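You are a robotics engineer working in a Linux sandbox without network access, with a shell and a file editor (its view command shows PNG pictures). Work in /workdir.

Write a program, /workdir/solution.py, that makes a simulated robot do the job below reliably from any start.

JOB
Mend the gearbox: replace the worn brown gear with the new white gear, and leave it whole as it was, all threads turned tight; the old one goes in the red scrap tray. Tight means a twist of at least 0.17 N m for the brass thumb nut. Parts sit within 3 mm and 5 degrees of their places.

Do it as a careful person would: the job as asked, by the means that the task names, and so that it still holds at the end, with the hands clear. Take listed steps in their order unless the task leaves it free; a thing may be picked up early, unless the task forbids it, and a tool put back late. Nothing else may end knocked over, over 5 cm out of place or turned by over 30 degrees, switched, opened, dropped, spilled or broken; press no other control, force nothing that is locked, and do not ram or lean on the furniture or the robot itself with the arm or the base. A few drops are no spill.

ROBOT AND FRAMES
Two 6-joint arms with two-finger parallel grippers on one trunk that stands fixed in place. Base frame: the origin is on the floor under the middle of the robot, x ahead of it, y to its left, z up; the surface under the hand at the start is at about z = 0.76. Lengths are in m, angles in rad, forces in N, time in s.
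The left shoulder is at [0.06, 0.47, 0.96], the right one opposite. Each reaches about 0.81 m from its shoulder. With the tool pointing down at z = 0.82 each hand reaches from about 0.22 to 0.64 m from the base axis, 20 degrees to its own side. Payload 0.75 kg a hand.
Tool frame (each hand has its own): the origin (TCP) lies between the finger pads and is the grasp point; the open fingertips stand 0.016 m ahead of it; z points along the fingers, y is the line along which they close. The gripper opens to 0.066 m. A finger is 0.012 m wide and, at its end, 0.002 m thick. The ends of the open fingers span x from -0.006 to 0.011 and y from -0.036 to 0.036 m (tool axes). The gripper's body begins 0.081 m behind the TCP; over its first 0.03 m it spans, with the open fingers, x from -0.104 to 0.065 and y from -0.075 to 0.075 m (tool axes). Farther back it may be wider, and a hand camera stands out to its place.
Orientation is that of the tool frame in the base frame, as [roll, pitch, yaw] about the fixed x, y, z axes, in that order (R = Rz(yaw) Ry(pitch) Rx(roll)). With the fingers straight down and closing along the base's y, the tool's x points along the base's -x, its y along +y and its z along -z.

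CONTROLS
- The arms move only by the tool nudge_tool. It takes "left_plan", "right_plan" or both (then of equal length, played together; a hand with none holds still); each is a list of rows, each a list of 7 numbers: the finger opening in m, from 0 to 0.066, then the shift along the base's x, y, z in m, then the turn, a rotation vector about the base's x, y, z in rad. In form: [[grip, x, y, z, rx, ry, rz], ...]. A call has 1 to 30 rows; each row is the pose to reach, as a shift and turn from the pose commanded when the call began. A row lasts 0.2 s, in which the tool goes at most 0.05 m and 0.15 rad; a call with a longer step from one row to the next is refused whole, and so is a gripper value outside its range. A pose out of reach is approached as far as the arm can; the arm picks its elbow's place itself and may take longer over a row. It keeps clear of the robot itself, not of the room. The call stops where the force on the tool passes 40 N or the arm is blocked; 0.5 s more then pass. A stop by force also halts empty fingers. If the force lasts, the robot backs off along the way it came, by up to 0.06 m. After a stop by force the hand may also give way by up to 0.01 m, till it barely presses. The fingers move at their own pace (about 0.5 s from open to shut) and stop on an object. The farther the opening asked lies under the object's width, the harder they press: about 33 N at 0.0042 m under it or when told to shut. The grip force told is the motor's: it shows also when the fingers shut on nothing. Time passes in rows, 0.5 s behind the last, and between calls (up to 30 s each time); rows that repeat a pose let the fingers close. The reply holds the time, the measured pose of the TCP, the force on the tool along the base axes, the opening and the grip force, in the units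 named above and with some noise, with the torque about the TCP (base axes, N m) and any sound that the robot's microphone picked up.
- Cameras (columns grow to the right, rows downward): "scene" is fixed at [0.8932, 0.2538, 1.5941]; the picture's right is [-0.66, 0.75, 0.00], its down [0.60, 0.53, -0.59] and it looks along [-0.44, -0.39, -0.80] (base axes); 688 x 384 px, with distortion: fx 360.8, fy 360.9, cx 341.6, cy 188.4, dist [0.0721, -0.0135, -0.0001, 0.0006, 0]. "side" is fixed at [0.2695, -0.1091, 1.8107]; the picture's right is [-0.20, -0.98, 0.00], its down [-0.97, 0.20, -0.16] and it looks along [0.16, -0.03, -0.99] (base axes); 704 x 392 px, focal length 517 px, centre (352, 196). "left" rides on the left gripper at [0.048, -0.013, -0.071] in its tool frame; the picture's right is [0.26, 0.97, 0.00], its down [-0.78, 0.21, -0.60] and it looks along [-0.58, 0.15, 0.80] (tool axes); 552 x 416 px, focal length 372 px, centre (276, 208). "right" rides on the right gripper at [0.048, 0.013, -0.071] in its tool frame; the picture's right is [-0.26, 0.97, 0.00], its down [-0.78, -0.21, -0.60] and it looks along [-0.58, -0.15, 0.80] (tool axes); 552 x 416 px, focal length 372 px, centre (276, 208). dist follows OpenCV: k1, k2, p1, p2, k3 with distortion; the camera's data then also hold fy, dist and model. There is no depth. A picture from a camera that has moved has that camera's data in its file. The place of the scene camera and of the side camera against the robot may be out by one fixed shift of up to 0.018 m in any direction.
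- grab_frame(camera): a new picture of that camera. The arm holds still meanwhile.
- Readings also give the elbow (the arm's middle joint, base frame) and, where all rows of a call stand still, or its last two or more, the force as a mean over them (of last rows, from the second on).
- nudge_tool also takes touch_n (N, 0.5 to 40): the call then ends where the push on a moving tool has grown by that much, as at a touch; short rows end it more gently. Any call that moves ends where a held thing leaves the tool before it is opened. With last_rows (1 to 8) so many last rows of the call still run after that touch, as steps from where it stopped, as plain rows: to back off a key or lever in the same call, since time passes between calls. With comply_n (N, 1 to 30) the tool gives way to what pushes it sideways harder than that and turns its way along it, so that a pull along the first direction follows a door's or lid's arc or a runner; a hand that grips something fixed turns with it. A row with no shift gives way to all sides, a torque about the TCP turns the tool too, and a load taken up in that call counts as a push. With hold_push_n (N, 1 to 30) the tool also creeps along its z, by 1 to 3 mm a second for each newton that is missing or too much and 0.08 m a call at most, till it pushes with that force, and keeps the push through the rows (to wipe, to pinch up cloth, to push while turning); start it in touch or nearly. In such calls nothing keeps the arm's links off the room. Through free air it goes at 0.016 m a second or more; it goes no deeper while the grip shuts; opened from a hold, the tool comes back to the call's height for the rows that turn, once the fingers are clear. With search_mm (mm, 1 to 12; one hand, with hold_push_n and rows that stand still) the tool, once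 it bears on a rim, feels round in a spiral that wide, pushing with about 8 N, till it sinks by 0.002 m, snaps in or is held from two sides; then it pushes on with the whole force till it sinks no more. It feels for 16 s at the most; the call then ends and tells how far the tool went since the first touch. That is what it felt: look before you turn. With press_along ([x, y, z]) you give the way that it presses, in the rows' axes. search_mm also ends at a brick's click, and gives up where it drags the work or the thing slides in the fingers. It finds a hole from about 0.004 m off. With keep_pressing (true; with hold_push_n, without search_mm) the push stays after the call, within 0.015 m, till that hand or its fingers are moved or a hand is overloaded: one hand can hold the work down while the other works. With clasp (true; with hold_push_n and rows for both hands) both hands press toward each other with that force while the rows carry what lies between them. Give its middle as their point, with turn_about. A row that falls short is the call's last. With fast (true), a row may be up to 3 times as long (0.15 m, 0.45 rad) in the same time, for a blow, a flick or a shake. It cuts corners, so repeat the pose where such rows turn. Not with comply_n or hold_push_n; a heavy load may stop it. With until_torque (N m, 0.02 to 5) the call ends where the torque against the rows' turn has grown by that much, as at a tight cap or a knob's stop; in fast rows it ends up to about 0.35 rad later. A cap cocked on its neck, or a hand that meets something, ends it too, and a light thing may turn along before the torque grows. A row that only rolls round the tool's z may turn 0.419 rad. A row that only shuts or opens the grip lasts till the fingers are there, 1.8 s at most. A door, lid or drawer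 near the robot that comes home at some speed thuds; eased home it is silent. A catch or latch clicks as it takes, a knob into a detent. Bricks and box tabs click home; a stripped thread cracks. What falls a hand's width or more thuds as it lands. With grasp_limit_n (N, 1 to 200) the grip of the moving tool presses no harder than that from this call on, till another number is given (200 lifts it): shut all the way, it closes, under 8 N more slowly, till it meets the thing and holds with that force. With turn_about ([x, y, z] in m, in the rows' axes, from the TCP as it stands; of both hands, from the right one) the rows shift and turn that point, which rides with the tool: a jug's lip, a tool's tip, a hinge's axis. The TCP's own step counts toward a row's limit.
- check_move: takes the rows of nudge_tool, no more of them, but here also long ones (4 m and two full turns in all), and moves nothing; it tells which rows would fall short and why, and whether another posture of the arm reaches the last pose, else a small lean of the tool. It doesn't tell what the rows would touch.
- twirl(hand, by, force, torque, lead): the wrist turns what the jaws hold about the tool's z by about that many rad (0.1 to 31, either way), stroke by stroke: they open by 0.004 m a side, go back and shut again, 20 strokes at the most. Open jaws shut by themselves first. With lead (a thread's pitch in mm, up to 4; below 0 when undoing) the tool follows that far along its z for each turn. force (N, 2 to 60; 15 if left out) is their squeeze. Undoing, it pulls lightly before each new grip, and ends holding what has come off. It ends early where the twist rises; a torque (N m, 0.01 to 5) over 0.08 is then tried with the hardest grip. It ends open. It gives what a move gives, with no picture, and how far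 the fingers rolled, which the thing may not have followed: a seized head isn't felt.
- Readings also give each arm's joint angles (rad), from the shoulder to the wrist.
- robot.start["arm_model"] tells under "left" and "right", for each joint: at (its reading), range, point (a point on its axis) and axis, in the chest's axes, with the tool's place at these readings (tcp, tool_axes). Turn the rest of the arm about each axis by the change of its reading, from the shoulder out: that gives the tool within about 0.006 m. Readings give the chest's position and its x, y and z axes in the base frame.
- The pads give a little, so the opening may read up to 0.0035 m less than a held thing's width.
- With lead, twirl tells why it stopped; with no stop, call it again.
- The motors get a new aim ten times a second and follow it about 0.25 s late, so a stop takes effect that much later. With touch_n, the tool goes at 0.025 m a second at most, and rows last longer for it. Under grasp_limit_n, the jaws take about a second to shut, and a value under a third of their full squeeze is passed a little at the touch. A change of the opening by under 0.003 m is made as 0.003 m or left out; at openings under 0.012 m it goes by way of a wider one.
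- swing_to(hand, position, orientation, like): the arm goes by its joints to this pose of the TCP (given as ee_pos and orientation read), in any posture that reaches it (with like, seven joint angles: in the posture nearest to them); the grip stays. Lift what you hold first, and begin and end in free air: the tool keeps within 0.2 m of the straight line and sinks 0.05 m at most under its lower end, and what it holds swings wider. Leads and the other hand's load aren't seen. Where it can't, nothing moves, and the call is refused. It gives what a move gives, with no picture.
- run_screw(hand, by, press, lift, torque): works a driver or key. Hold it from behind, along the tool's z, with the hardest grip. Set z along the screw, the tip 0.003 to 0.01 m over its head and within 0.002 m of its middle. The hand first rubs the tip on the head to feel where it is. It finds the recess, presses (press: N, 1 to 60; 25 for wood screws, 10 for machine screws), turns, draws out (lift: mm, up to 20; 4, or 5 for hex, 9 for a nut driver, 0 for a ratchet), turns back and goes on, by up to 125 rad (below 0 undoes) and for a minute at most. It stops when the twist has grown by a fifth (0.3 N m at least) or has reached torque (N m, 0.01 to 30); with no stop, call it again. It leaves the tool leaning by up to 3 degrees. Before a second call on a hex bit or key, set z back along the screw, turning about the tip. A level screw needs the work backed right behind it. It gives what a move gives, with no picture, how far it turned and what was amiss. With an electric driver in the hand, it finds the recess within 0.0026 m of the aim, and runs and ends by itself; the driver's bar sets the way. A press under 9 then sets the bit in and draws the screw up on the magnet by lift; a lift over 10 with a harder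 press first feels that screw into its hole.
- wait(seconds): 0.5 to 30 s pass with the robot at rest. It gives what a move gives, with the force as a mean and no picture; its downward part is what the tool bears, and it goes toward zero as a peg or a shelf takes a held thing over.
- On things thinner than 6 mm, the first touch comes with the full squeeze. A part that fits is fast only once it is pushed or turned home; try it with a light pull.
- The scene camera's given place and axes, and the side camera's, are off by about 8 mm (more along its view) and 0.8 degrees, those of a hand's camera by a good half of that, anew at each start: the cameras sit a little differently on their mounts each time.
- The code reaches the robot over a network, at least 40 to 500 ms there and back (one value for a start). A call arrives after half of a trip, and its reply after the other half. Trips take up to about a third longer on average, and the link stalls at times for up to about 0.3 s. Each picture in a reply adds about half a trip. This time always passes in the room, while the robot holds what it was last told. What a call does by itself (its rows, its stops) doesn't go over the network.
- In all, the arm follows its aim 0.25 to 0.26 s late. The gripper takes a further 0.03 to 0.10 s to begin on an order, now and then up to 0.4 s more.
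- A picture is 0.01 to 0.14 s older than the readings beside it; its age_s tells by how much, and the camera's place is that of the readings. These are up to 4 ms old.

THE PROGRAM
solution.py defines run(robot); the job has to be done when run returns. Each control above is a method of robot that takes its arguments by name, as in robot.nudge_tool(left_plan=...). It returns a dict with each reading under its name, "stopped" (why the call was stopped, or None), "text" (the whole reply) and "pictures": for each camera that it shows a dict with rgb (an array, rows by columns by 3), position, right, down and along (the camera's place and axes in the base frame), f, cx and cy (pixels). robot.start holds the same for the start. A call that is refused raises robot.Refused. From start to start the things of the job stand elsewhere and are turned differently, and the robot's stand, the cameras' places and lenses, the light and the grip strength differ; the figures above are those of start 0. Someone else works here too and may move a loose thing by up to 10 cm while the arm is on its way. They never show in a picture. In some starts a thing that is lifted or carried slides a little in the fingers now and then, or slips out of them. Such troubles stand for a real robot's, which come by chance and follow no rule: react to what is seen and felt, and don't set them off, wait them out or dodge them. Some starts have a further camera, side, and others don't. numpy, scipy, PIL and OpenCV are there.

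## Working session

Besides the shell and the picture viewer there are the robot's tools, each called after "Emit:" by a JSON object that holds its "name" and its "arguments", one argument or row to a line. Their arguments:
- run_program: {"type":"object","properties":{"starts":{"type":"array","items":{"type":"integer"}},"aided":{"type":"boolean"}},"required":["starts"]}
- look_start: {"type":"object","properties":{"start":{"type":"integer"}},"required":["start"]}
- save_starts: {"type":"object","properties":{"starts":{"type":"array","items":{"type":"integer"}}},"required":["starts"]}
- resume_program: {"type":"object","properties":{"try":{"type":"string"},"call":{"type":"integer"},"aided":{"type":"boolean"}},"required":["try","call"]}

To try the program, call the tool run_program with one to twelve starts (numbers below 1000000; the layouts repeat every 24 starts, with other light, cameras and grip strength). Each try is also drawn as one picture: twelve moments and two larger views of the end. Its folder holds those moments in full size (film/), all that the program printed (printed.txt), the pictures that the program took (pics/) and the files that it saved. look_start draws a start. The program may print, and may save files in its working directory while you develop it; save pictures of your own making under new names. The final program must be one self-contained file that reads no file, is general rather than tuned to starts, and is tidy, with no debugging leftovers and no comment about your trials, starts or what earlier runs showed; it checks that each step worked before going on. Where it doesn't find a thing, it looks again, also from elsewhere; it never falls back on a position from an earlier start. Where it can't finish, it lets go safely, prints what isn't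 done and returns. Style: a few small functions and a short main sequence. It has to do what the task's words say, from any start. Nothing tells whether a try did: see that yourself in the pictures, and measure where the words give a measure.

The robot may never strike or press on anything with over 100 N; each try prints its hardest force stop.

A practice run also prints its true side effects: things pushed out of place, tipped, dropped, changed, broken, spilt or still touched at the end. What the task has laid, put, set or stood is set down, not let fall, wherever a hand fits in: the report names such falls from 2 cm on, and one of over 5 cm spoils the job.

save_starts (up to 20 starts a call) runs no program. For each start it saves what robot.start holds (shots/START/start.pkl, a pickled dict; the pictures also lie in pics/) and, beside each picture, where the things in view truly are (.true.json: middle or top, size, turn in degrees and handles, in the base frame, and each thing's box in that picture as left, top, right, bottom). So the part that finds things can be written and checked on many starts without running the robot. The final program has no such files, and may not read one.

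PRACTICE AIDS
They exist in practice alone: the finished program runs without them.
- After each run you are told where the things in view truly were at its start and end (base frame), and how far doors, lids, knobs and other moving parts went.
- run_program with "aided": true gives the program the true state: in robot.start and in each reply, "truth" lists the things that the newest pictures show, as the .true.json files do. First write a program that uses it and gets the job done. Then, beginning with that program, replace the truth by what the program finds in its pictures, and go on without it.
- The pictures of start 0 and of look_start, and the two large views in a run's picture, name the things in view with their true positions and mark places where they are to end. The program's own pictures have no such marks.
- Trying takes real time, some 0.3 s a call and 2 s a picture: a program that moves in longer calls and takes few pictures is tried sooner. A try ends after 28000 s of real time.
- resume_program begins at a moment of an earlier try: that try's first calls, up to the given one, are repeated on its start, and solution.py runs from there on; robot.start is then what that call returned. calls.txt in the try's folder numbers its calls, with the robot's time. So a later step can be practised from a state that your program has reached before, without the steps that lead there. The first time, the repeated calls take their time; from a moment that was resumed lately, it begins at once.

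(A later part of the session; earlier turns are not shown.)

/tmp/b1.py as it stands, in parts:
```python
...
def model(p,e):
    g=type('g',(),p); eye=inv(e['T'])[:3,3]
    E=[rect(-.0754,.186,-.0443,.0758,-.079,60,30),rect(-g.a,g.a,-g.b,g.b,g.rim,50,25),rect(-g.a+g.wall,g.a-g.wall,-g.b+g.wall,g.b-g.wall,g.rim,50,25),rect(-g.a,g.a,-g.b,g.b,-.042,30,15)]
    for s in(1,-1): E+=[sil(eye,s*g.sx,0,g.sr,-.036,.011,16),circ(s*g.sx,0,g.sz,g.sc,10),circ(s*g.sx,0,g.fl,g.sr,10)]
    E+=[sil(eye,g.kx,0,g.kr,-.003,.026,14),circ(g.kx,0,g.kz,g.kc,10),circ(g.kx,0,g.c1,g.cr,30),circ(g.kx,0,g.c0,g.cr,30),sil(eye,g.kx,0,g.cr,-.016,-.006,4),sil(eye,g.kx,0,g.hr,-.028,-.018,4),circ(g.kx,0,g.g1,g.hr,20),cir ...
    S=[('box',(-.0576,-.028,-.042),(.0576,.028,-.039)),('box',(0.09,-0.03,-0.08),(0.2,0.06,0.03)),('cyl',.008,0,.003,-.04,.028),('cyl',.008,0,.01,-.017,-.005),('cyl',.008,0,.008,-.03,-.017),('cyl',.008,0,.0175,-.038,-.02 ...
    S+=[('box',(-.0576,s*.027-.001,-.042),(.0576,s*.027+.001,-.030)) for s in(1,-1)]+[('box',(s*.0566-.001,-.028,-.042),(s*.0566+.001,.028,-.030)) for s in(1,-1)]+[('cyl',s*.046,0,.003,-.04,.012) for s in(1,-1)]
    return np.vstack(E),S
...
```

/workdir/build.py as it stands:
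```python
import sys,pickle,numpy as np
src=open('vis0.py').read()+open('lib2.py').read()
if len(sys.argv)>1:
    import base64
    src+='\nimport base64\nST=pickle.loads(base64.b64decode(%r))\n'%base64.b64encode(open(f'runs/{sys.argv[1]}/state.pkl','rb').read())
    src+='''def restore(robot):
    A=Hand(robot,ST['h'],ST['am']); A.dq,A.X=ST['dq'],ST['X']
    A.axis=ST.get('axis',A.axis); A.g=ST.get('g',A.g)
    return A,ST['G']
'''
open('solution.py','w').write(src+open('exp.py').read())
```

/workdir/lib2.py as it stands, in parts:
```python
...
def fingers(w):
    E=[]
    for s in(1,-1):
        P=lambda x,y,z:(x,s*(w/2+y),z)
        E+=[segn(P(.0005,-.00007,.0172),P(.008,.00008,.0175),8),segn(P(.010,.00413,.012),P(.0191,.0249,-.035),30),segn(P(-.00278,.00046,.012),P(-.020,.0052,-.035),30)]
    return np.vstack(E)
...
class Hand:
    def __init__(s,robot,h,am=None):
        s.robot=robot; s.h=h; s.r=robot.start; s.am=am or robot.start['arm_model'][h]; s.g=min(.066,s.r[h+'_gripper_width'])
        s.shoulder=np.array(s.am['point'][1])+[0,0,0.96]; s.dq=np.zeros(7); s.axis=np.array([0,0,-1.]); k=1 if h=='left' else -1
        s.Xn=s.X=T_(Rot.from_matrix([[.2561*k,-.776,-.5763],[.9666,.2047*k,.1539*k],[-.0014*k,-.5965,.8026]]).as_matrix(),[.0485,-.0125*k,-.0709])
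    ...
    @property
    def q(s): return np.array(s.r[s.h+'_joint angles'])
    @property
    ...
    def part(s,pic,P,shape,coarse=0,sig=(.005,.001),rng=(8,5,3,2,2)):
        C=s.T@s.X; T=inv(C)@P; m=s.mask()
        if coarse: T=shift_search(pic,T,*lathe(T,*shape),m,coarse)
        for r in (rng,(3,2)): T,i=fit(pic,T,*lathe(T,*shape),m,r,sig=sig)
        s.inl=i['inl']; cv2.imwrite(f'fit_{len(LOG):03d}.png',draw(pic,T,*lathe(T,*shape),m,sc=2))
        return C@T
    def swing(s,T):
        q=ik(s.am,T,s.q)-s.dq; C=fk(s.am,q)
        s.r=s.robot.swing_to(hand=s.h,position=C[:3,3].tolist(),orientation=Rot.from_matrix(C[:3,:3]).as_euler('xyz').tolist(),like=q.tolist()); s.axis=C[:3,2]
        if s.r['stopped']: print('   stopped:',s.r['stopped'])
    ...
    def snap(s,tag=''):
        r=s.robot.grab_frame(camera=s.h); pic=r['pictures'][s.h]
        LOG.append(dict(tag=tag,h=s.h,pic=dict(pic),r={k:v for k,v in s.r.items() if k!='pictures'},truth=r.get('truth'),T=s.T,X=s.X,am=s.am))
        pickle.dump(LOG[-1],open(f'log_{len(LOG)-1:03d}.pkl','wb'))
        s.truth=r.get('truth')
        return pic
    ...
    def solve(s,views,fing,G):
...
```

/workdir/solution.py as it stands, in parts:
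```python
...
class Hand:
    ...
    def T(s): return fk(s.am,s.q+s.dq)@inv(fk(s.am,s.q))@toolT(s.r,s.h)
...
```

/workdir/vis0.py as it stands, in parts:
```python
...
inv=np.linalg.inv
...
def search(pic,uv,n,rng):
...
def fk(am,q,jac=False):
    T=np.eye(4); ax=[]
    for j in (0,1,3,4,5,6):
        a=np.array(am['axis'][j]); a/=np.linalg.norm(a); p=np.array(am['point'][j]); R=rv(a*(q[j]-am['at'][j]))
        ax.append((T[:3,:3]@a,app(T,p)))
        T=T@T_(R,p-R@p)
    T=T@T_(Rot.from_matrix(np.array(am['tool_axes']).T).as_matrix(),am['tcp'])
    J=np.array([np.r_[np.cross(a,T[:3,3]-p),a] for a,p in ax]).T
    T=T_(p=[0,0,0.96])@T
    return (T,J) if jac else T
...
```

View /workdir/v/a.png

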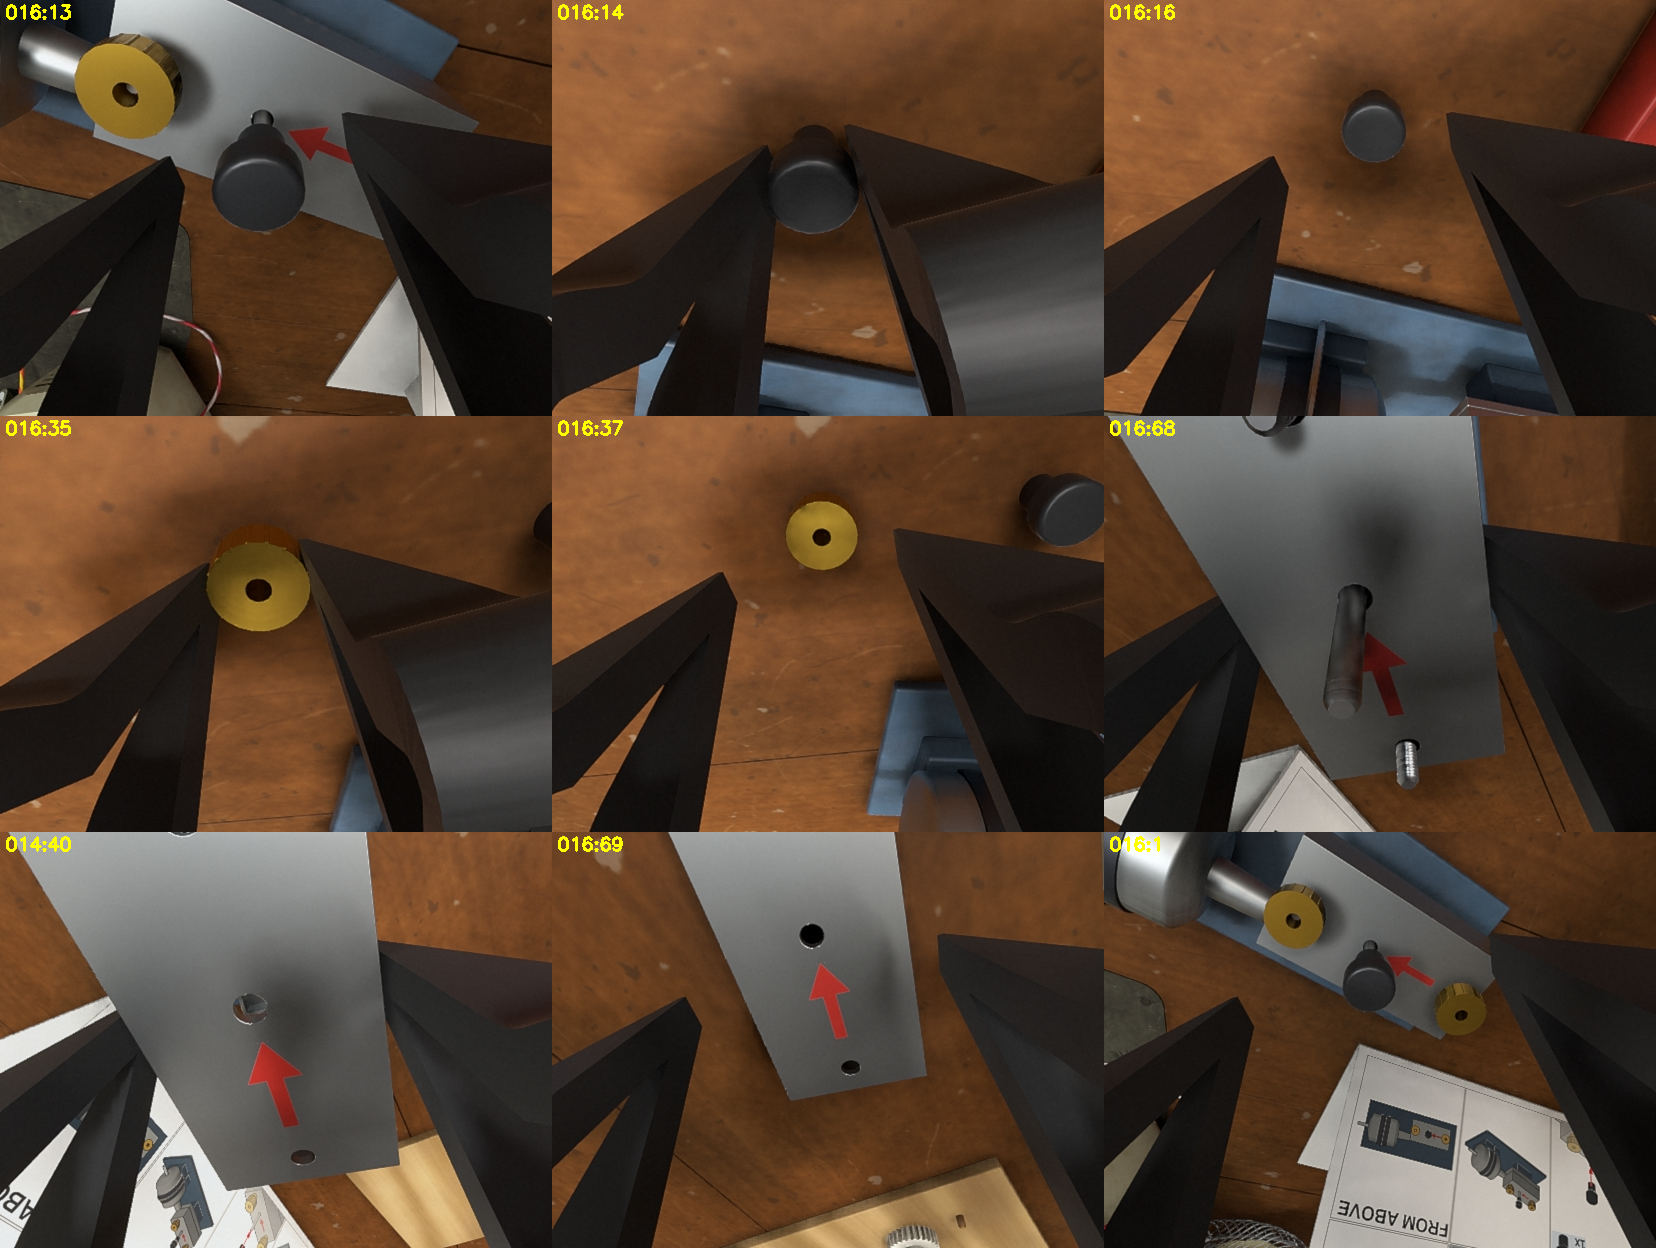

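```bash
mkdir -p /workdir/src /workdir/old && cd /workdir && mv lib0.py lib1.py old/ && cp vis0.py lib2.py exp.py build.py old/ && df -h . | tail -1 && du -sh runs && cat > src/a_geometry.py <<'E'
"""Swaps the gearbox's worn gear for the new one and puts the gearbox together again.

Things are found by fitting their edges to the hand cameras' pictures. Poses are 4x4 matrices in
the base frame; shapes are written in mm. The gearbox's frame lies on top of its cover, with x
toward the motor. A part's frame lies at the foot of its bore.
"""
import re

import cv2
import numpy as np
from numpy.linalg import inv, norm
from scipy.optimize import least_squares
from scipy.spatial import ConvexHull
from scipy.spatial.transform import Rotation

MM = 0.001
TABLE = 0.76
CARRY = 0.935  # height of the tool at which a held part clears the gearbox


class Unfinished(Exception):
    """A step could not be done."""


class Setback(Exception):
    """A step went wrong and is worth another go."""


# ---------------------------------------------------------------- poses

def pose(rotation=np.eye(3), place=(0, 0, 0)):
    result = np.eye(4)
    result[:3, :3], result[:3, 3] = rotation, place
    return result


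def shift(x=0.0, y=0.0, z=0.0):
    return pose(place=(x, y, z))


def turn(x=0.0, y=0.0, z=0.0):
    return pose(Rotation.from_rotvec([x, y, z]).as_matrix())


def twist(vector):
    return shift(*vector[:3]) @ turn(*vector[3:])


def untwist(frame):
    return np.r_[frame[:3, 3], Rotation.from_matrix(frame[:3, :3]).as_rotvec()]


def apply(frame, points):
    return np.asarray(points) @ frame[:3, :3].T + frame[:3, 3]


def gap(start, end):
    """Shift and rotation vector, along the base's axes, from one pose to another."""
    return np.r_[end[:3, 3] - start[:3, 3], untwist(end @ inv(start))[3:]]


def heading(frame):
    return np.arctan2(frame[1, 0], frame[0, 0])


def tilt(frame):
    return np.arccos(np.clip(frame[2, 2], -1, 1))


def level(frame):
    return shift(*frame[:3, 3]) @ turn(z=heading(frame))


def at_height(frame, z):
    return shift(z=z - frame[2, 3]) @ frame


def wrap(angle):
    return (angle + np.pi) % (2 * np.pi) - np.pi


DOWN = turn(y=np.pi)


# ---------------------------------------------------------------- shapes

def segment(a, b, step=2.0):
    """Points along a straight edge, each followed by the edge's direction."""
    a, b = np.array(a, float), np.array(b, float)
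    count = max(1, int(norm(b - a) / step))
    points = a + np.outer((np.arange(count) + 0.5) / count, b - a)
    return np.hstack([points * MM, np.tile((b - a) / norm(b - a), (count, 1))])


def contour(corners, z, step=2.0):
    return np.vstack([segment((*corners[i - 1], z), (*corners[i], z), step) for i in range(len(corners))])


def oblong(x0, x1, y0, y1):
    return [(x0, y0), (x1, y0), (x1, y1), (x0, y1)]


def circle(radius, x=0.0, count=16):
    return [(x + radius * np.cos(a), radius * np.sin(a)) for a in np.arange(count) * 2 * np.pi / count]


def ring(radius, z, x=0.0):
    count = max(12, int(radius * 3.2))
    return contour(circle(radius / np.cos(np.pi / count), x, count), z, 100)


def solid(points, grow=-0.4):
    """The planes that bound the convex hull of some points."""
    planes = np.unique(ConvexHull(np.array(points) * MM).equations.round(6), axis=0)
    return planes - [0, 0, 0, grow * MM]


def prism(corners, z0, z1):
    return solid([(*corner, z) for corner in corners for z in (z0, z1)])


def hidden(eye, points, solids):
    result = np.zeros(len(points), bool)
    for planes in solids:
        rate = (points - eye) @ planes[:, :3].T + 1e-12
        crossing = -(planes[:, :3] @ eye + planes[:, 3]) / rate
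        enter = np.where(rate < 0, crossing, -np.inf).max(1)
        leave = np.where(rate > 0, crossing, np.inf).min(1)
        result |= (enter < leave) & (enter < 1) & (leave > 0)
    return result


class Shape:
    """Sharp edges, upright cylinders (x, radius, z0, z1) and the solids that can hide them."""

    def __init__(self, edges=(), posts=(), solids=()):
        self.edges, self.posts, self.solids = list(edges), list(posts), list(solids)

    def __add__(self, other):
        return Shape(self.edges + other.edges, self.posts + other.posts, self.solids + other.solids)

    def moved(self, x, z):
        return Shape([edge + [x * MM, 0, z * MM, 0, 0, 0] for edge in self.edges],
                     [(at + x, radius, z0 + z, z1 + z) for at, radius, z0, z1 in self.posts],
                     [planes @ shift(-x * MM, 0, -z * MM) for planes in self.solids])

    def outline(self, eye):
        """The edges that show from a point of view."""
        edges = list(self.edges)
        for x, radius, z0, z1 in self.posts:
            way = eye[:2] / MM - [x, 0]
            spread = np.arccos(min(1, radius / (norm(way) + 1e-9)))
            for angle in np.arctan2(way[1], way[0]) + np.array([spread, -spread]):
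                flank = x + radius * np.cos(angle), radius * np.sin(angle)
                edges.append(segment((*flank, z0), (*flank, z1)))
        edges = np.vstack(edges)
        return edges[~hidden(eye, edges[:, :3], self.solids)]


def drum(radius, z0, z1):
    return Shape([ring(radius, z0), ring(radius, z1)], [(0, radius, z0, z1)], [prism(circle(radius), z0, z1)])


def pin(x, radius, top):
    return Shape([ring(2, top, x)], [(x, radius, -37, top - 2)], [prism(circle(radius, x), -40, top - 1)])


def finger_edges(width):
    lines = [((0.5, -0.07, 17.2), (8, 0.08, 17.5), 0.9), ((10, 4.13, 12), (19.1, 24.9, -35), 1.7),
             ((-2.78, 0.46, 12), (-20, 5.2, -35), 1.7)]
    return Shape([segment(*[(x, side * (width / MM / 2 + y), z) for x, y, z in (a, b)], step)
                  for a, b, step in lines for side in (1, -1)])


def finger_solids(width):
    cuts = (17.5, (0, 8.5), 1.5), (12, (-3, 10.2), 4.2), (-55, (-28, 23), 34)
    return [solid([(x, side * (width / MM / 2 + y), z) for z, xs, thick in cuts for x in xs for y in (0, thick)], 0.5)
            for side in (1, -1)]


TEETH = [(radius * np.cos(angle), radius * np.sin(angle)) for k in range(30)
         for radius, angle in zip((15.7, 17.6, 17.6, 15.7), np.radians(12 * k + np.array([-3.6, -1.6, 1.6, 3.6])))]
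ARROW = [(-38.8, 1.94), (-20.8, 1.94), (-20.8, 6.7), (-9.2, 0), (-20.8, -6.7), (-20.8, -1.94), (-38.8, -1.94)]
LID = oblong(-65.6, 49.6, -28.05, 28.05)
CASE = oblong(-57.6, 57.6, -28.05, 28.05)
PLATE = oblong(-75.4, 186, -44.3, 75.8)

GEAR = drum(8, 9, 21) + Shape([ring(3.3, 21), contour(TEETH, 9)], solids=[prism(circle(16), 0, 9)])
COLLAR = drum(10, 0, 12) + Shape([ring(3.3, 12)])
NUT = drum(6, 0, 9) + drum(12.45, 9, 19.2) + Shape([ring(3.07, 19.2)])
KNOB = drum(7, 0, 12) + drum(10.75, 13.5, 25)
COVER = Shape([contour(LID, 30, 2.3), contour(ARROW, 30.5)] + [ring(3.55, 30, x) for x in (-54, 0, 38)],
              solids=[prism(LID, 0, 30)])
FRAME = (Shape([contour(PLATE, -79, 4.2), contour(CASE, -42, 3.8)],
               solids=[prism(CASE, -42, -38), prism(oblong(88, 200, -30, 60), -79, 30),
                       prism(oblong(57, 90, 8, 32), -46, -22)])
         + pin(8, 3, 30) + pin(46, 2.85, 12) + pin(-46, 2.85, 12))
RIM = Shape([contour(oblong(-57.5, 57.5, -28, 28), -30, 2.3), contour(oblong(-55.5, 55.5, -26, 26), -30, 2.3),
             ring(2.3, -29, -21.3)],
            solids=[prism(oblong(-57.5, 57.5, y - 1, y + 1), -42, -30) for y in (-27, 27)]
            + [prism(oblong(x - 1, x + 1, -28, 28), -42, -30) for x in (-56.5, 56.5)])
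E
cat > src/b_view.py <<'E'


# ---------------------------------------------------------------- pictures

FREE = np.array([8 * MM] * 3 + [0.05] * 3)  # how far a fit may stray from its guess
UPRIGHT = np.array([5 * MM] * 3 + [0.003, 0.003, 0.05])


class View:
    """A hand camera's picture, with the camera's pose and the solids that stand in its way."""

    def __init__(self, picture, camera, blinds):
        self.rgb, self.focal = picture["rgb"], picture["f"]
        self.centre = np.array([picture["cx"], picture["cy"]]) - 0.5
        self.camera, self.blinds = camera, blinds
        self.tone = cv2.GaussianBlur(np.sqrt(self.rgb.astype(np.float32) + 8), (0, 0), 0.7)
        self.ridges = None

    def pixel(self, points):
        return points[:, :2] / points[:, 2:] * self.focal + self.centre

    def shows(self, points):
        """Which points (camera's axes) lie in the picture, above the gripper's rail, and unhidden."""
        spot = self.pixel(points)
        inside = (points[:, 2] > 0.02) & (spot > 3).all(1) & (spot < [self.rgb.shape[1] - 4, 300]).all(1)
        inside[inside] = ~hidden(np.zeros(3), points[inside], self.blinds)
        return inside

    def colours(self, points, solids=()):
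        """The colours at points of the base frame, NaN where they don't show."""
        local = apply(inv(self.camera), points)
        seen = self.shows(local)
        seen[seen] = ~hidden(self.camera[:3, 3], points[seen], solids)
        column, row = self.pixel(local[seen]).round().astype(int).T
        result = np.full(points.shape, np.nan, np.float32)
        result[seen] = cv2.medianBlur(self.rgb, 3)[row, column] + 4.0
        return result

    def edges(self, shape, local):
        """A shape's visible edge points, their pixels and their normals in the picture."""
        edges = shape.outline(inv(local)[:3, 3])
        edges = edges[self.shows(apply(local, edges[:, :3]))]
        spot = self.pixel(apply(local, edges[:, :3]))
        along = self.pixel(apply(local, edges[:, :3] + 1e-4 * edges[:, 3:])) - spot
        return edges[:, :3], spot, along[:, ::-1] * [1, -1] / (norm(along, axis=1, keepdims=True) + 1e-12)

    def nearest_edges(self, spot, normal, reach):
        """The picture's edge next to each pixel, along its normal, and how far it can be trusted."""
        steps = np.arange(-reach - 1, reach + 1.01, 0.5)
        profile = 0
        for aside in (-1.2, 0, 1.2):
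            probe = spot[:, None] + steps[:, None] * normal[:, None] + aside * normal[:, None, ::-1] * [-1, 1]
            profile = profile + cv2.remap(self.tone, probe.astype(np.float32), None, cv2.INTER_LINEAR,
                                          borderMode=cv2.BORDER_REPLICATE) / 3
        slope = norm(profile[:, 2:] - profile[:, :-2], axis=2)
        peak = (slope[:, 1:-1] >= slope[:, :-2]) & (slope[:, 1:-1] > slope[:, 2:])
        merit = np.minimum(slope[:, 1:-1], 1.2) * peak * np.exp(-0.75 * (steps[2:-2] / reach) ** 2)
        best = merit.argmax(1)
        a, b, c = (slope[np.arange(len(best)), best + k] for k in range(3))
        offset = steps[best + 2] + 0.5 * np.clip(0.5 * (a - c) / np.minimum(a - 2 * b + c, -1e-6), -1, 1)
        return spot + offset[:, None] * normal, np.clip((b - 0.12) / 0.4, 0, 1) * (merit.max(1) > 0)

    def fit(self, shape, guess, slack=FREE, reaches=(8, 5, 3, 2, 2)):
        """Refines a pose; also gives the share of the shape's edges that the picture bears out."""
        local = start = inv(self.camera) @ guess
        prior = np.diag(1 / slack ** 2)
        for reach in reaches:
            points, spot, normal = self.edges(shape, local)
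            if len(points) < 20:
                return guess, 0.0
            found, trust = self.nearest_edges(spot, normal, reach)
            for k in range(4):
                seen = apply(local, points)
                miss = ((self.pixel(seen) - found) * normal).sum(1)
                pull = np.c_[normal, -(normal * seen[:, :2]).sum(1) / seen[:, 2]] * self.focal / seen[:, 2:]
                pull = pull @ local[:3, :3]
                slopes = np.hstack([pull, np.cross(points, pull)])
                scale = max(0.6, reach / (1.5 + k))
                weighted = slopes.T * trust / (1 + (miss / scale) ** 2) ** 2 / scale ** 2
                local = local @ twist(-np.linalg.solve(weighted @ slopes + prior,
                                                       weighted @ miss + prior @ untwist(inv(start) @ local)))
        good = (abs(miss) < 0.8) & (trust > 0.3)
        self.matches = points[good], found[good], normal[good]
        return self.camera @ local, good.sum() / (len(good) + 5)

    def ridge_maps(self):
        """For eight directions, how strongly an edge runs near each pixel."""
        if self.ridges is None:
            across, down = cv2.Sobel(self.tone, -1, 1, 0) / 8, cv2.Sobel(self.tone, -1, 0, 1) / 8
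            slopes = [np.minimum(norm(across * np.cos(a) + down * np.sin(a), axis=2), 0.6)
                      for a in np.arange(8) * np.pi / 8]
            self.ridges = [np.pad(cv2.GaussianBlur(cv2.dilate(np.maximum(slopes[k] - 0.7 * slopes[k - 4], 0),
                                                              np.ones((5, 5))), (0, 0), 2), 100) for k in range(8)]
        return self.ridges

    def sweep(self, shape, guess, reach):
        """Moves a guess across the picture, by up to so many pixels, to where its edges fit best."""
        local = inv(self.camera) @ guess
        points, spot, normal = self.edges(shape, local)
        if len(points) < 20:
            return guess
        ways = np.round(np.arctan2(normal[:, 1], normal[:, 0]) * 8 / np.pi).astype(int) % 8
        ridges, size = self.ridge_maps(), 2 * reach + 1
        score = sum(ridges[way][v:v + size, u:u + size]
                    for (u, v), way in zip(spot.round().astype(int) + 100 - reach, ways))
        down, across = np.array(np.unravel_index(score.argmax(), score.shape)) - reach
        scale = apply(local, points)[:, 2].mean() / self.focal
        return self.camera @ shift(across * scale, down * scale) @ local

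    def match(self, shape, guesses, reach, slack=FREE):
        """The best fit that can be had from any of the guesses."""
        fits = [self.fit(shape, self.sweep(shape, guess, reach), slack) for guess in guesses]
        return max(fits, key=lambda fit: fit[1])

    def track(self, shape, guess, slack=FREE, reach=30):
        """Fits a shape that should be about where it was."""
        near = self.fit(shape, guess, slack)
        return near if near[1] > 0.72 else max(near, self.match(shape, [guess], reach, slack), key=lambda fit: fit[1])
E
cat > src/c_hand.py <<'E'


# ---------------------------------------------------------------- arms

WRIST = 0.2  # from the wrist's centre to the tool
PLAY = np.array([0.011, 0.034, 0.03, 0.006, -0.009, 0.012])  # joint travel that overcomes friction
EASE = np.array([0.004, 0, 0, 0.002, 0, 0.004])  # joint travel that stops the creep after a move
STILL = np.zeros(6)


def ramp(start, end, step=0.04, angle=0.13):
    count = int(np.ceil(max(1, norm((end - start)[:3]) / step, norm((end - start)[3:]) / angle)))
    return [start + (end - start) * k / count for k in range(1, count + 1)]


class Hand:
    """One arm with its gripper and camera. Poses are true ones, as far as it is calibrated."""

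    def __init__(self, robot, side):
        self.robot, self.side, self.reply = robot, side, robot.start
        self.model = robot.start["arm_model"][side]
        self.chest = shift(*robot.start["chest position"])
        self.shoulder = apply(self.chest, self.model["point"][1])
        self.sign = k = 1 if side == "left" else -1
        axes = [[0.2561 * k, -0.776, -0.5763], [0.9666, 0.2047 * k, 0.1539 * k], [-0.0014 * k, -0.5965, 0.8026]]
        self.mount = self.drawn_mount = pose(Rotation.from_matrix(axes).as_matrix(), (0.0485, -0.0125 * k, -0.0709))
        self.offsets = np.zeros(6)  # of the joints from their readings
        self.axis = self.read[:3, 2]  # the commanded direction of the fingers
        self.opening = 0.066
        self.part = self.hold = None  # what it holds, and that part's pose in the tool's frame

    def reading(self, name):
        return np.array(self.reply[f"{self.side}_{name}"])

    @property
    def joints(self):
        return np.delete(self.reading("joint angles"), 2)

    @property
    def width(self):
        return float(self.reading("gripper_width"))

    @property
    def read(self):
        return pose(Rotation.from_euler("xyz", self.reading("orientation")).as_matrix(), self.reading("ee_pos"))

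    @property
    def tool(self):
        return self.correction(self.joints, self.offsets) @ self.read

    def correction(self, joints, offsets):
        return self.forward(joints + offsets)[0] @ inv(self.forward(joints)[0])

    def forward(self, joints):
        """The tool's pose and Jacobian at these joint angles."""
        frame, hinges = self.chest, []
        for k, angle in zip((0, 1, 3, 4, 5, 6), joints):
            axis, point = np.array(self.model["axis"][k]), np.array(self.model["point"][k])
            axis = axis / norm(axis)
            hinges.append((frame[:3, :3] @ axis, apply(frame, point)))
            frame = frame @ shift(*point) @ turn(*axis * (angle - self.model["at"][k])) @ shift(*-point)
        frame = frame @ pose(Rotation.from_matrix(np.array(self.model["tool_axes"]).T).as_matrix(), self.model["tcp"])
        axes, points = np.array(hinges).transpose(1, 0, 2)
        return frame, np.hstack([np.cross(axes, frame[:3, 3] - points), axes]).T

    def inverse(self, target):
        """The joint readings at which the tool has this pose."""
        joints = self.joints
        for _ in range(60):
            frame, slopes = self.forward(joints)
            step = np.linalg.solve(slopes.T @ slopes + 1e-5 * np.eye(6), slopes.T @ gap(frame, target))
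            joints = joints + step * min(1, 0.2 / (abs(step).max() + 1e-12))
            if abs(step).max() < 1e-5:
                break
        return np.r_[joints[:5], wrap(joints[5])] - self.offsets

    def way_to(self, target):
        return gap(self.read, self.forward(self.inverse(target))[0])

    def radius(self, points):
        return norm(np.asarray(points)[..., :2] - self.shoulder[:2], axis=-1)

    def stretch(self, target):
        return norm(apply(target, (0, 0, -WRIST)) - self.shoulder)

    def facing(self, place):
        """The tool pointing down at a place, with its wrist unrolled."""
        x, y = np.asarray(place)[:2] - self.shoulder[:2]
        return shift(*place) @ turn(z=np.arctan2(y, x)) @ DOWN

    def viewpoint(self, place, distance, roll=0.0, lean=0.0, aside=0.0):
        """A pose within reach from which the camera sees a place between the fingers."""
        sight = apply(self.mount, np.array([0, -0.25, 1]) * distance)
        for more in np.arange(0, 0.9, 0.05):
            target = self.facing(place) @ turn(-aside, -lean - more) @ turn(z=roll) @ shift(*-sight)
            if self.stretch(target) < 0.57:
                break
        return target

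    def send(self, rows, openings=None, **options):
        """Plays rows of shifts and turns and tells why they were stopped, if they were."""
        plan = [[float(opening), *map(float, row)] for opening, row in zip(openings or [self.opening] * 30, rows)]
        self.reply = self.robot.nudge_tool(**{f"{self.side}_plan": plan}, **options)
        stop = self.reply["stopped"] or ""
        number = re.search(r"row (\d+)", stop)
        last = rows[min(int(number.group(1)), len(rows)) - 1] if number else rows[-1]
        self.axis = self.read[:3, 2] if "the measured one" in stop else apply(turn(*last[3:]), self.axis)
        if self.part and self.width < self.part.width - 5 * MM:
            raise Setback(f"the {self.part.name} slipped out of the fingers")
        return stop

    def swing(self, target):
        """Goes by the joints, which also makes the commanded pose a known one."""
        joints = self.inverse(target)
        frame = self.forward(joints)[0]
        self.reply = self.robot.swing_to(hand=self.side, position=frame[:3, 3].tolist(),
                                         orientation=Rotation.from_matrix(frame[:3, :3]).as_euler("xyz").tolist(),
                                         like=np.insert(joints, 2, 0).tolist())
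        self.axis = frame[:3, 2]

    def go(self, *targets, step=0.04, **options):
        """Moves through poses, to within some millimetres."""
        rows = [STILL]
        for target in targets:
            rows += ramp(rows[-1], self.way_to(target), step)
        rows, done, stop = rows[1:] + rows[-1:], STILL, ""
        while rows and not stop:
            stop = self.send([gap(twist(done), twist(row)) for row in rows[:30]], **options)
            rows, done = rows[30:], rows[:30][-1]
        return stop

    def travel(self, target):
        """Moves to a pose by way of a height that clears everything."""
        high = max(CARRY, target[2, 3])
        over = at_height(target, high)
        if self.stretch(over) > 0.59:
            over = at_height(target, max(target[2, 3], CARRY - 0.03))
        lifted = at_height(self.tool, max(over[2, 3], self.tool[2, 3]) if self.stretch(self.tool) < 0.53 else
                           max(CARRY, self.tool[2, 3]))
        if abs(self.inverse(over)[5] - self.joints[5]) > 2:
            self.go(lifted)
            self.swing(at_height(over, over[2, 3] + 0.02))
            self.go(target)
        else:
            self.go(lifted, over, target)

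    def slack(self, way):
        """The move that takes up the friction of the three big joints toward the given directions."""
        frame, slopes = self.forward(self.joints)
        torque = -(slopes[:3] + np.cross(slopes[3:].T, -WRIST * frame[:3, 2]).T).T @ self.reading("force")
        lever = self.radius(apply(frame, (0, 0, -WRIST))) / 0.5
        wanted = np.array([0, -0.7 * lever, -0.15]) + np.array([0.5, 2.1 * lever, 1.2]) * way[:3]
        return slopes[:, :3] @ (wanted - torque[:3]) * 0.0068

    def relax(self):
        self.send([self.slack(STILL)] * 3)

    def line(self, target, step=0.004):
        """A short straight move that allows for the joints' friction."""
        start = self.slack(np.clip((self.inverse(target) - self.joints) / 0.008, -1, 1))
        end = start + self.way_to(target)
        step = max(step, norm((end - start)[:3]) / 24)
        return self.send(ramp(STILL, start) + ramp(start, end, step) + [end] * 2)

    def settle(self, target, again=False):
        """Comes to a pose with every joint moving its usual way, so that friction leaves the same error."""
        slopes = self.forward(self.inverse(target))[1]
        end = self.way_to(target) + (slopes @ EASE if again else self.slack(np.ones(6)))
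        back = end - slopes @ PLAY
        self.send(ramp(STILL, back, 0.03) + [back] + ramp(back, end, 0.008) + [end] * 2 + [end - slopes @ EASE] * 2)

    def servo(self, target, measure, sideways, upward, again=False):
        """Settles on a pose, and again for as long as measure() gives one that is too far off."""
        for k in range(6):
            self.settle(target, again or k > 0)
            target = measure()
            miss = gap(self.tool, target)
            if norm(miss[:2]) < sideways * (1 + k / 4) and abs(miss[2]) < upward * (1 + k / 4):
                break
        return target

    def rolling(self, angle, step=0.415):
        count = int(np.ceil(abs(angle) / step)) or 1
        return [np.r_[0, 0, 0, self.axis * angle * k / count] for k in range(1, count + 1)]

    def grip(self, opening):
        self.opening = opening
        self.send([STILL] * 2)

    def look(self):
        picture = self.robot.grab_frame(camera=self.side)["pictures"][self.side]
        return View(picture, self.tool @ self.mount, [planes @ self.mount for planes in finger_solids(self.width)])

    def look_at(self, place, distance, **attitude):
        self.travel(self.viewpoint(place, distance, **attitude))
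        return self.look()

    def find_fingers(self, view):
        """Tells the camera's seat on the gripper from where the fingers show."""
        blinds, view.blinds = view.blinds, []
        tool, share = view.track(finger_edges(self.width), view.camera @ inv(self.mount),
                                 np.repeat([4 * MM, 0.01], 3))
        view.blinds = blinds
        return (inv(tool) @ view.camera, view.matches) if share > 0.5 else (self.mount, None)

    def rest(self):
        self.travel(self.facing((0.3, 0.52 * self.sign, 1.03)))
E
```

```text
/dev/vda        252G  2.8G   79G   4% /
533M	runs
```

```bash
cd /workdir && cat > src/d_find.py <<'E'


# ---------------------------------------------------------------- finding things

class Part:
    """A part of the gearbox. Its measures, in mm, are: the opening at which it is held, how low on
    it the fingertips may go, its place in the gearbox, and its height when it rests on its pin's tip."""

    def __init__(self, name, shape, width, floor, x, seat, tip, radius, fitted=True):
        self.name, self.shape, self.fitted = name, shape, fitted
        self.width, self.floor, self.x, self.seat, self.tip, self.radius = (
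            np.array([width, floor, x, seat, tip, radius]) * MM)
        self.opening = 0.066 if shape is COVER else 0.036
        self.pose = None  # where it was last seen off the gearbox

    def grasp(self, roll=0.0, lean=0.0):
        """The tool's pose in the part's frame."""
        frame = turn(z=roll) @ DOWN @ turn(y=lean) @ shift(z=-12 * MM)
        tips = apply(frame, np.array([(-3, 0, 17.4), (9, 0, 17.4)]) * MM)
        return shift(z=self.floor + 1.2 * MM - tips[:, 2].min()) @ frame


class Gearbox:
    def __init__(self):
        self.pose = None
        self.knob = Part("knob", KNOB, 20.3, 8.5, 8, 18, 30, 11)
        self.nuts = [Part("thumb nut", NUT, 23.5, 5.5, x, 0, 12, 12.5) for x in (46, -46)]
        self.cover = Part("cover", COVER, 55.1, 11.4, 8, -30, 2, 28)
        self.collar = Part("collar", COLLAR, 17.4, 0, 8, -17, 30, 10)
        self.worn = Part("worn gear", GEAR, 13.9, 9, 8, -38, 30, 17.6)
        self.new = Part("new gear", GEAR, 13.9, 9, 8, -38, 30, 17.6, fitted=False)
        self.parts = [self.knob, *self.nuts, self.cover, self.collar, self.worn, self.new]

    def shape(self, unsure=None):
        """What shows of the gearbox as it is now; an unsure part only hides things."""
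        shape = FRAME if self.cover.fitted else FRAME + RIM
        for part in self.parts:
            if part.fitted:
                plain = part is unsure or part.shape is GEAR
                shape += (Shape(solids=part.shape.solids) if plain else part.shape).moved(part.x / MM, part.seat / MM)
        return shape

    def on_pin(self, part, z):
        return self.pose @ shift(part.x, 0, z)

    def solids(self):
        """Its bulk, in the base frame."""
        bulk = self.shape().solids + [prism(PLATE, -86, -79), prism(CASE, -79, -42)]
        return [planes @ inv(self.pose) for planes in bulk]

    def ridge(self):
        """Points on its highest parts."""
        points = [(x, y, 30) for x in range(90, 190, 20) for y in (0, 20, 40)] + [(8, 0, 44), (46, 0, 19), (-46, 0, 19)]
        return apply(self.pose, np.array(points) * MM)


class Chart:
    """The table from above, as some pictures show it."""
    STEP = 0.003

    def __init__(self, height=TABLE):
        x, y = np.meshgrid(np.arange(0.14, 0.7, self.STEP), np.arange(-0.86, 0.86, self.STEP), indexing="ij")
        self.points = np.stack([x, y, 0 * x + height], -1)
        self.layers = np.zeros((0, *self.points.shape), np.float32)

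    def add(self, view, solids=()):
        layer = view.colours(self.points.reshape(-1, 3), solids).reshape(1, *self.points.shape)
        self.layers = np.vstack([self.layers, layer])
        return self

    def cell(self, points):
        index = ((np.asarray(points)[..., :2] - self.points[0, 0, :2]) / self.STEP).round().astype(int)
        return tuple(np.moveaxis(np.clip(index, 0, np.array(self.points.shape[:2]) - 1), -1, 0))

    def tints(self):
        """Redness and hue, which the light's strength doesn't change."""
        red, green, blue = np.moveaxis(self.layers, -1, 0)
        return np.log(red / green), (green - blue) / np.maximum(red - blue, 1)

    def wood(self):
        """The tints of the bare table."""
        redness, hue = self.tints()
        brown = (redness > 0.3) & (hue > 0.15)
        return np.median(redness[brown]), np.median(hue[brown])

    def bare(self):
        (redness, hue), wood = self.tints(), self.wood()
        mask = ((abs(redness - wood[0]) < 0.17) & (hue > 0.5 * wood[1])).any(0)
        return cv2.morphologyEx(mask.astype(np.uint8), cv2.MORPH_CLOSE, np.ones((4, 4)))

    def room(self, mask):
        """How far each cell lies from the nearest one outside a mask."""
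        return cv2.distanceTransform(np.pad(mask, 1), cv2.DIST_L2, 5)[1:-1, 1:-1] * self.STEP

    def patches(self, mask):
        """Middle, short and long side, heading and filled share of a mask's patches, largest first."""
        mask = cv2.morphologyEx(mask.any(0).astype(np.uint8), cv2.MORPH_OPEN, np.ones((3, 3)))
        mask = cv2.morphologyEx(mask, cv2.MORPH_CLOSE, np.ones((7, 7)))
        found = []
        for border in sorted(cv2.findContours(mask, cv2.RETR_EXTERNAL, cv2.CHAIN_APPROX_SIMPLE)[0],
                             key=cv2.contourArea, reverse=True):
            (column, row), sides, angle = cv2.minAreaRect(border)
            found.append((self.points[0, 0] + np.array([row, column, 0]) * self.STEP, *np.sort(sides) * self.STEP,
                          -np.radians(angle), cv2.contourArea(border) / (np.prod(sides) + 1)))
        return found

    def blobs(self, radius):
        """Places where something about this wide stands out from its ground, plainest first."""
        unseen = np.isnan(self.layers[-1, ..., 0])
        filled = np.where(unseen[..., None], np.nanmedian(self.layers[-1], axis=(0, 1)), self.layers[-1])
        lab = cv2.cvtColor(np.sqrt(filled * 250).clip(0, 255).astype(np.uint8), cv2.COLOR_RGB2LAB)
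        size = radius / self.STEP
        contrast = (lab.astype(np.float32) - cv2.medianBlur(lab, int(2.5 * size) * 2 + 1)) * np.float32([0.5, 1, 1])
        score = norm(cv2.GaussianBlur(contrast, (0, 0), size / 2), axis=2) * ~unseen
        peaks = (score >= cv2.dilate(score, np.ones((int(size) * 2 + 1,) * 2))) & (score > 5)
        return self.points[peaks][np.argsort(-score[peaks])]


def nearest(hands, place):
    return min(hands, key=lambda hand: hand.radius(place))


def blue_patch(view):
    chart = Chart(TABLE + 0.007).add(view)
    patches = chart.patches(chart.layers[..., 2] > 1.2 * chart.layers[..., 0])
    return patches[0] if patches and patches[0][2] > 0.06 else None


def spot_gearbox(view, box):
    """Looks for the gearbox, on its blue plate, anywhere in a picture."""
    patch = blue_patch(view)
    if patch is None:
        return None, 0.0
    guesses = [shift(*patch[0][:2], TABLE + 0.086) @ turn(z=patch[3] + quarter * np.pi / 2 + nudge) @ shift(-0.055, -0.016)
               for quarter in range(4) for nudge in (-0.12, 0, 0.12)]
    return view.match(box.shape(), guesses, 60, 2 * FREE)


def find_gearbox(hands, box, first=()):
    """Searches the table for the gearbox and gives the hand that saw it."""
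    for place in [*first, *[(x, y, TABLE) for x in (0.48, 0.36, 0.6) for y in (-0.12, 0.12, -0.4, 0.4)]]:
        hand = nearest(hands, place)
        for distance in (0.36, 0.33, 0.3):
            view = hand.look_at(place, distance)
            patch = blue_patch(view)
            if patch is None:
                break
            found, share = spot_gearbox(view, box)
            if share > 0.55:
                box.pose = level(found)
                return hand
            place = patch[0]
        hand.rest()
    raise Unfinished("the gearbox can't be found")


def sight(view, box, unsure=None):
    """Brings the gearbox's pose up to date from a close picture, if that shows it well."""
    found, share = view.track(box.shape(unsure), box.pose, UPRIGHT)
    if share > 0.58:
        box.pose = level(found)
    return share > 0.58


CALIBRATION = [(0.24, 0, 0.1, 0, 0.066), (0.18, -0.9, 0.1, 0.1, 0.05), (0.2, -1.5, 0.3, -0.15, 0.066),
               (0.22, 0, 0.4, 0.2, 0.04), (0.2, 1.5, 0.3, 0.15, 0.066), (0.18, 0.9, 0.1, -0.2, 0.05),
               (0.17, 0, 0, 0, 0.066)]


def calibrate(hand, box):
    """Finds the joints' offsets and the camera's seat by looking at the gearbox from several sides."""
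    sights, fingers = [], []
    for distance, roll, lean, aside, hand.opening in CALIBRATION:
        hand.go(hand.viewpoint(box.pose[:3, 3], distance, roll, lean, aside))
        view = hand.look()
        matches = hand.find_fingers(view)[1]
        found, share = view.track(box.shape(), box.pose, reach=80)
        fingers += [(view, *matches)] if matches else []
        if share > 0.55:
            sights.append((hand.joints, hand.read, inv(view.camera) @ found))
            adjust(hand, box, sights, fingers)
    if len(sights) < 4:
        raise Setback("the gearbox doesn't show well")


def adjust(hand, box, sights, fingers):
    def unpack(x):
        return x[:6], hand.drawn_mount @ twist(x[6:12]), shift(*x[12:15]) @ start @ turn(z=x[15])

    def errors(x):
        offsets, mount, frame = unpack(x)
        result = [x[:12] / np.repeat([0.03, 0.03, 4 * MM, 0.012], 3), [(frame[2, 3] - TABLE - 0.086) / (3 * MM)]]
        for joints, read, seen in sights:
            miss = untwist(inv(frame) @ hand.correction(joints, offsets) @ read @ mount @ seen)
            result.append(miss / np.repeat([0.4 * MM, 0.002], 3))
        for view, points, found, normal in fingers:
            result.append(((view.pixel(apply(inv(mount), points)) - found) * normal).sum(1) / 3)
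        return np.concatenate(result)

    start = box.pose
    hand.offsets, hand.mount, box.pose = unpack(least_squares(errors, np.zeros(16), loss="soft_l1", x_scale=0.01).x)


def survey(hand, box):
    """Charts the table within the hand's reach."""
    chart = Chart()
    hand.opening = 0.066
    for x, y in ((0.46, 0.1), (0.5, 0.38), (0.42, 0.64), (0.33, 0.62), (0.33, 0.38), (0.33, 0.14), (0.34, -0.06)):
        chart.add(hand.look_at((x, y * hand.sign, TABLE), 0.33, lean=-0.2), box.solids())
    return chart


def red_square(chart, wood):
    redness, hue = chart.tints()
    for middle, short, long, _, filled in chart.patches((redness > 0.3) & (hue < 0.45 * wood[1])):
        if 0.098 < short and long < min(0.145, short + 0.022) and filled > 0.8:
            return middle
    return None


def around(place, *radii):
    """A place and places in rings about it."""
    return [np.array(place)] + [place + radius * np.array([np.cos(a), np.sin(a), 0])
                                for radius in radii for a in np.arange(6) * np.pi / 3]


def find_tray(hand, box, wood, near):
    chart = Chart(TABLE + 0.014)
    for place in around(near, 0.07, 0.16):
        middle = red_square(chart.add(hand.look_at(place, 0.3, lean=-0.2), box.solids()), wood)
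        if middle is not None:
            return middle
    raise Unfinished("the scrap tray can't be found")


def postures(part, place):
    """Ways in which a part may stand at a place."""
    foot = shift(*place[:2], TABLE + 0.004)
    if part.shape is COVER:
        return [foot @ turn(z=a) @ shift(8 * MM, 0, -0.004) for a in np.arange(24) * np.pi / 12]
    if part.shape is GEAR:
        leans = [turn()] + [turn(0.38 * np.cos(a), 0.38 * np.sin(a)) for a in np.arange(8) * np.pi / 4]
        return [foot @ lean @ turn(z=a) for lean in leans for a in (0, 0.07, 0.14)]
    return [foot]


def looks_white(view, found):
    face = view.colours(apply(found, np.array([(*corner, 9) for corner in circle(12.5)]) * MM))
    return not np.isnan(face).all() and np.nanmedian(face.min(1) / face.max(1)) > 0.56


def spot_part(view, box, part):
    """Looks for a part anywhere in a picture."""
    best = None, 0.45
    for place in Chart(TABLE + 0.015).add(view, box.solids()).blobs(part.radius)[:5]:
        found, share = view.match(part.shape, postures(part, place), 30 if part.shape is COVER else 12)
        if share > best[1] and abs(found[2, 3] - TABLE - 0.004) < 0.02 and (
                part.shape is not GEAR or looks_white(view, found) == (part is box.new)):
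            best = found, share
    return best[0]


def find_part(hands, box, part):
    """Searches for a loose part, first where it was last seen, and gives the hand that saw it."""
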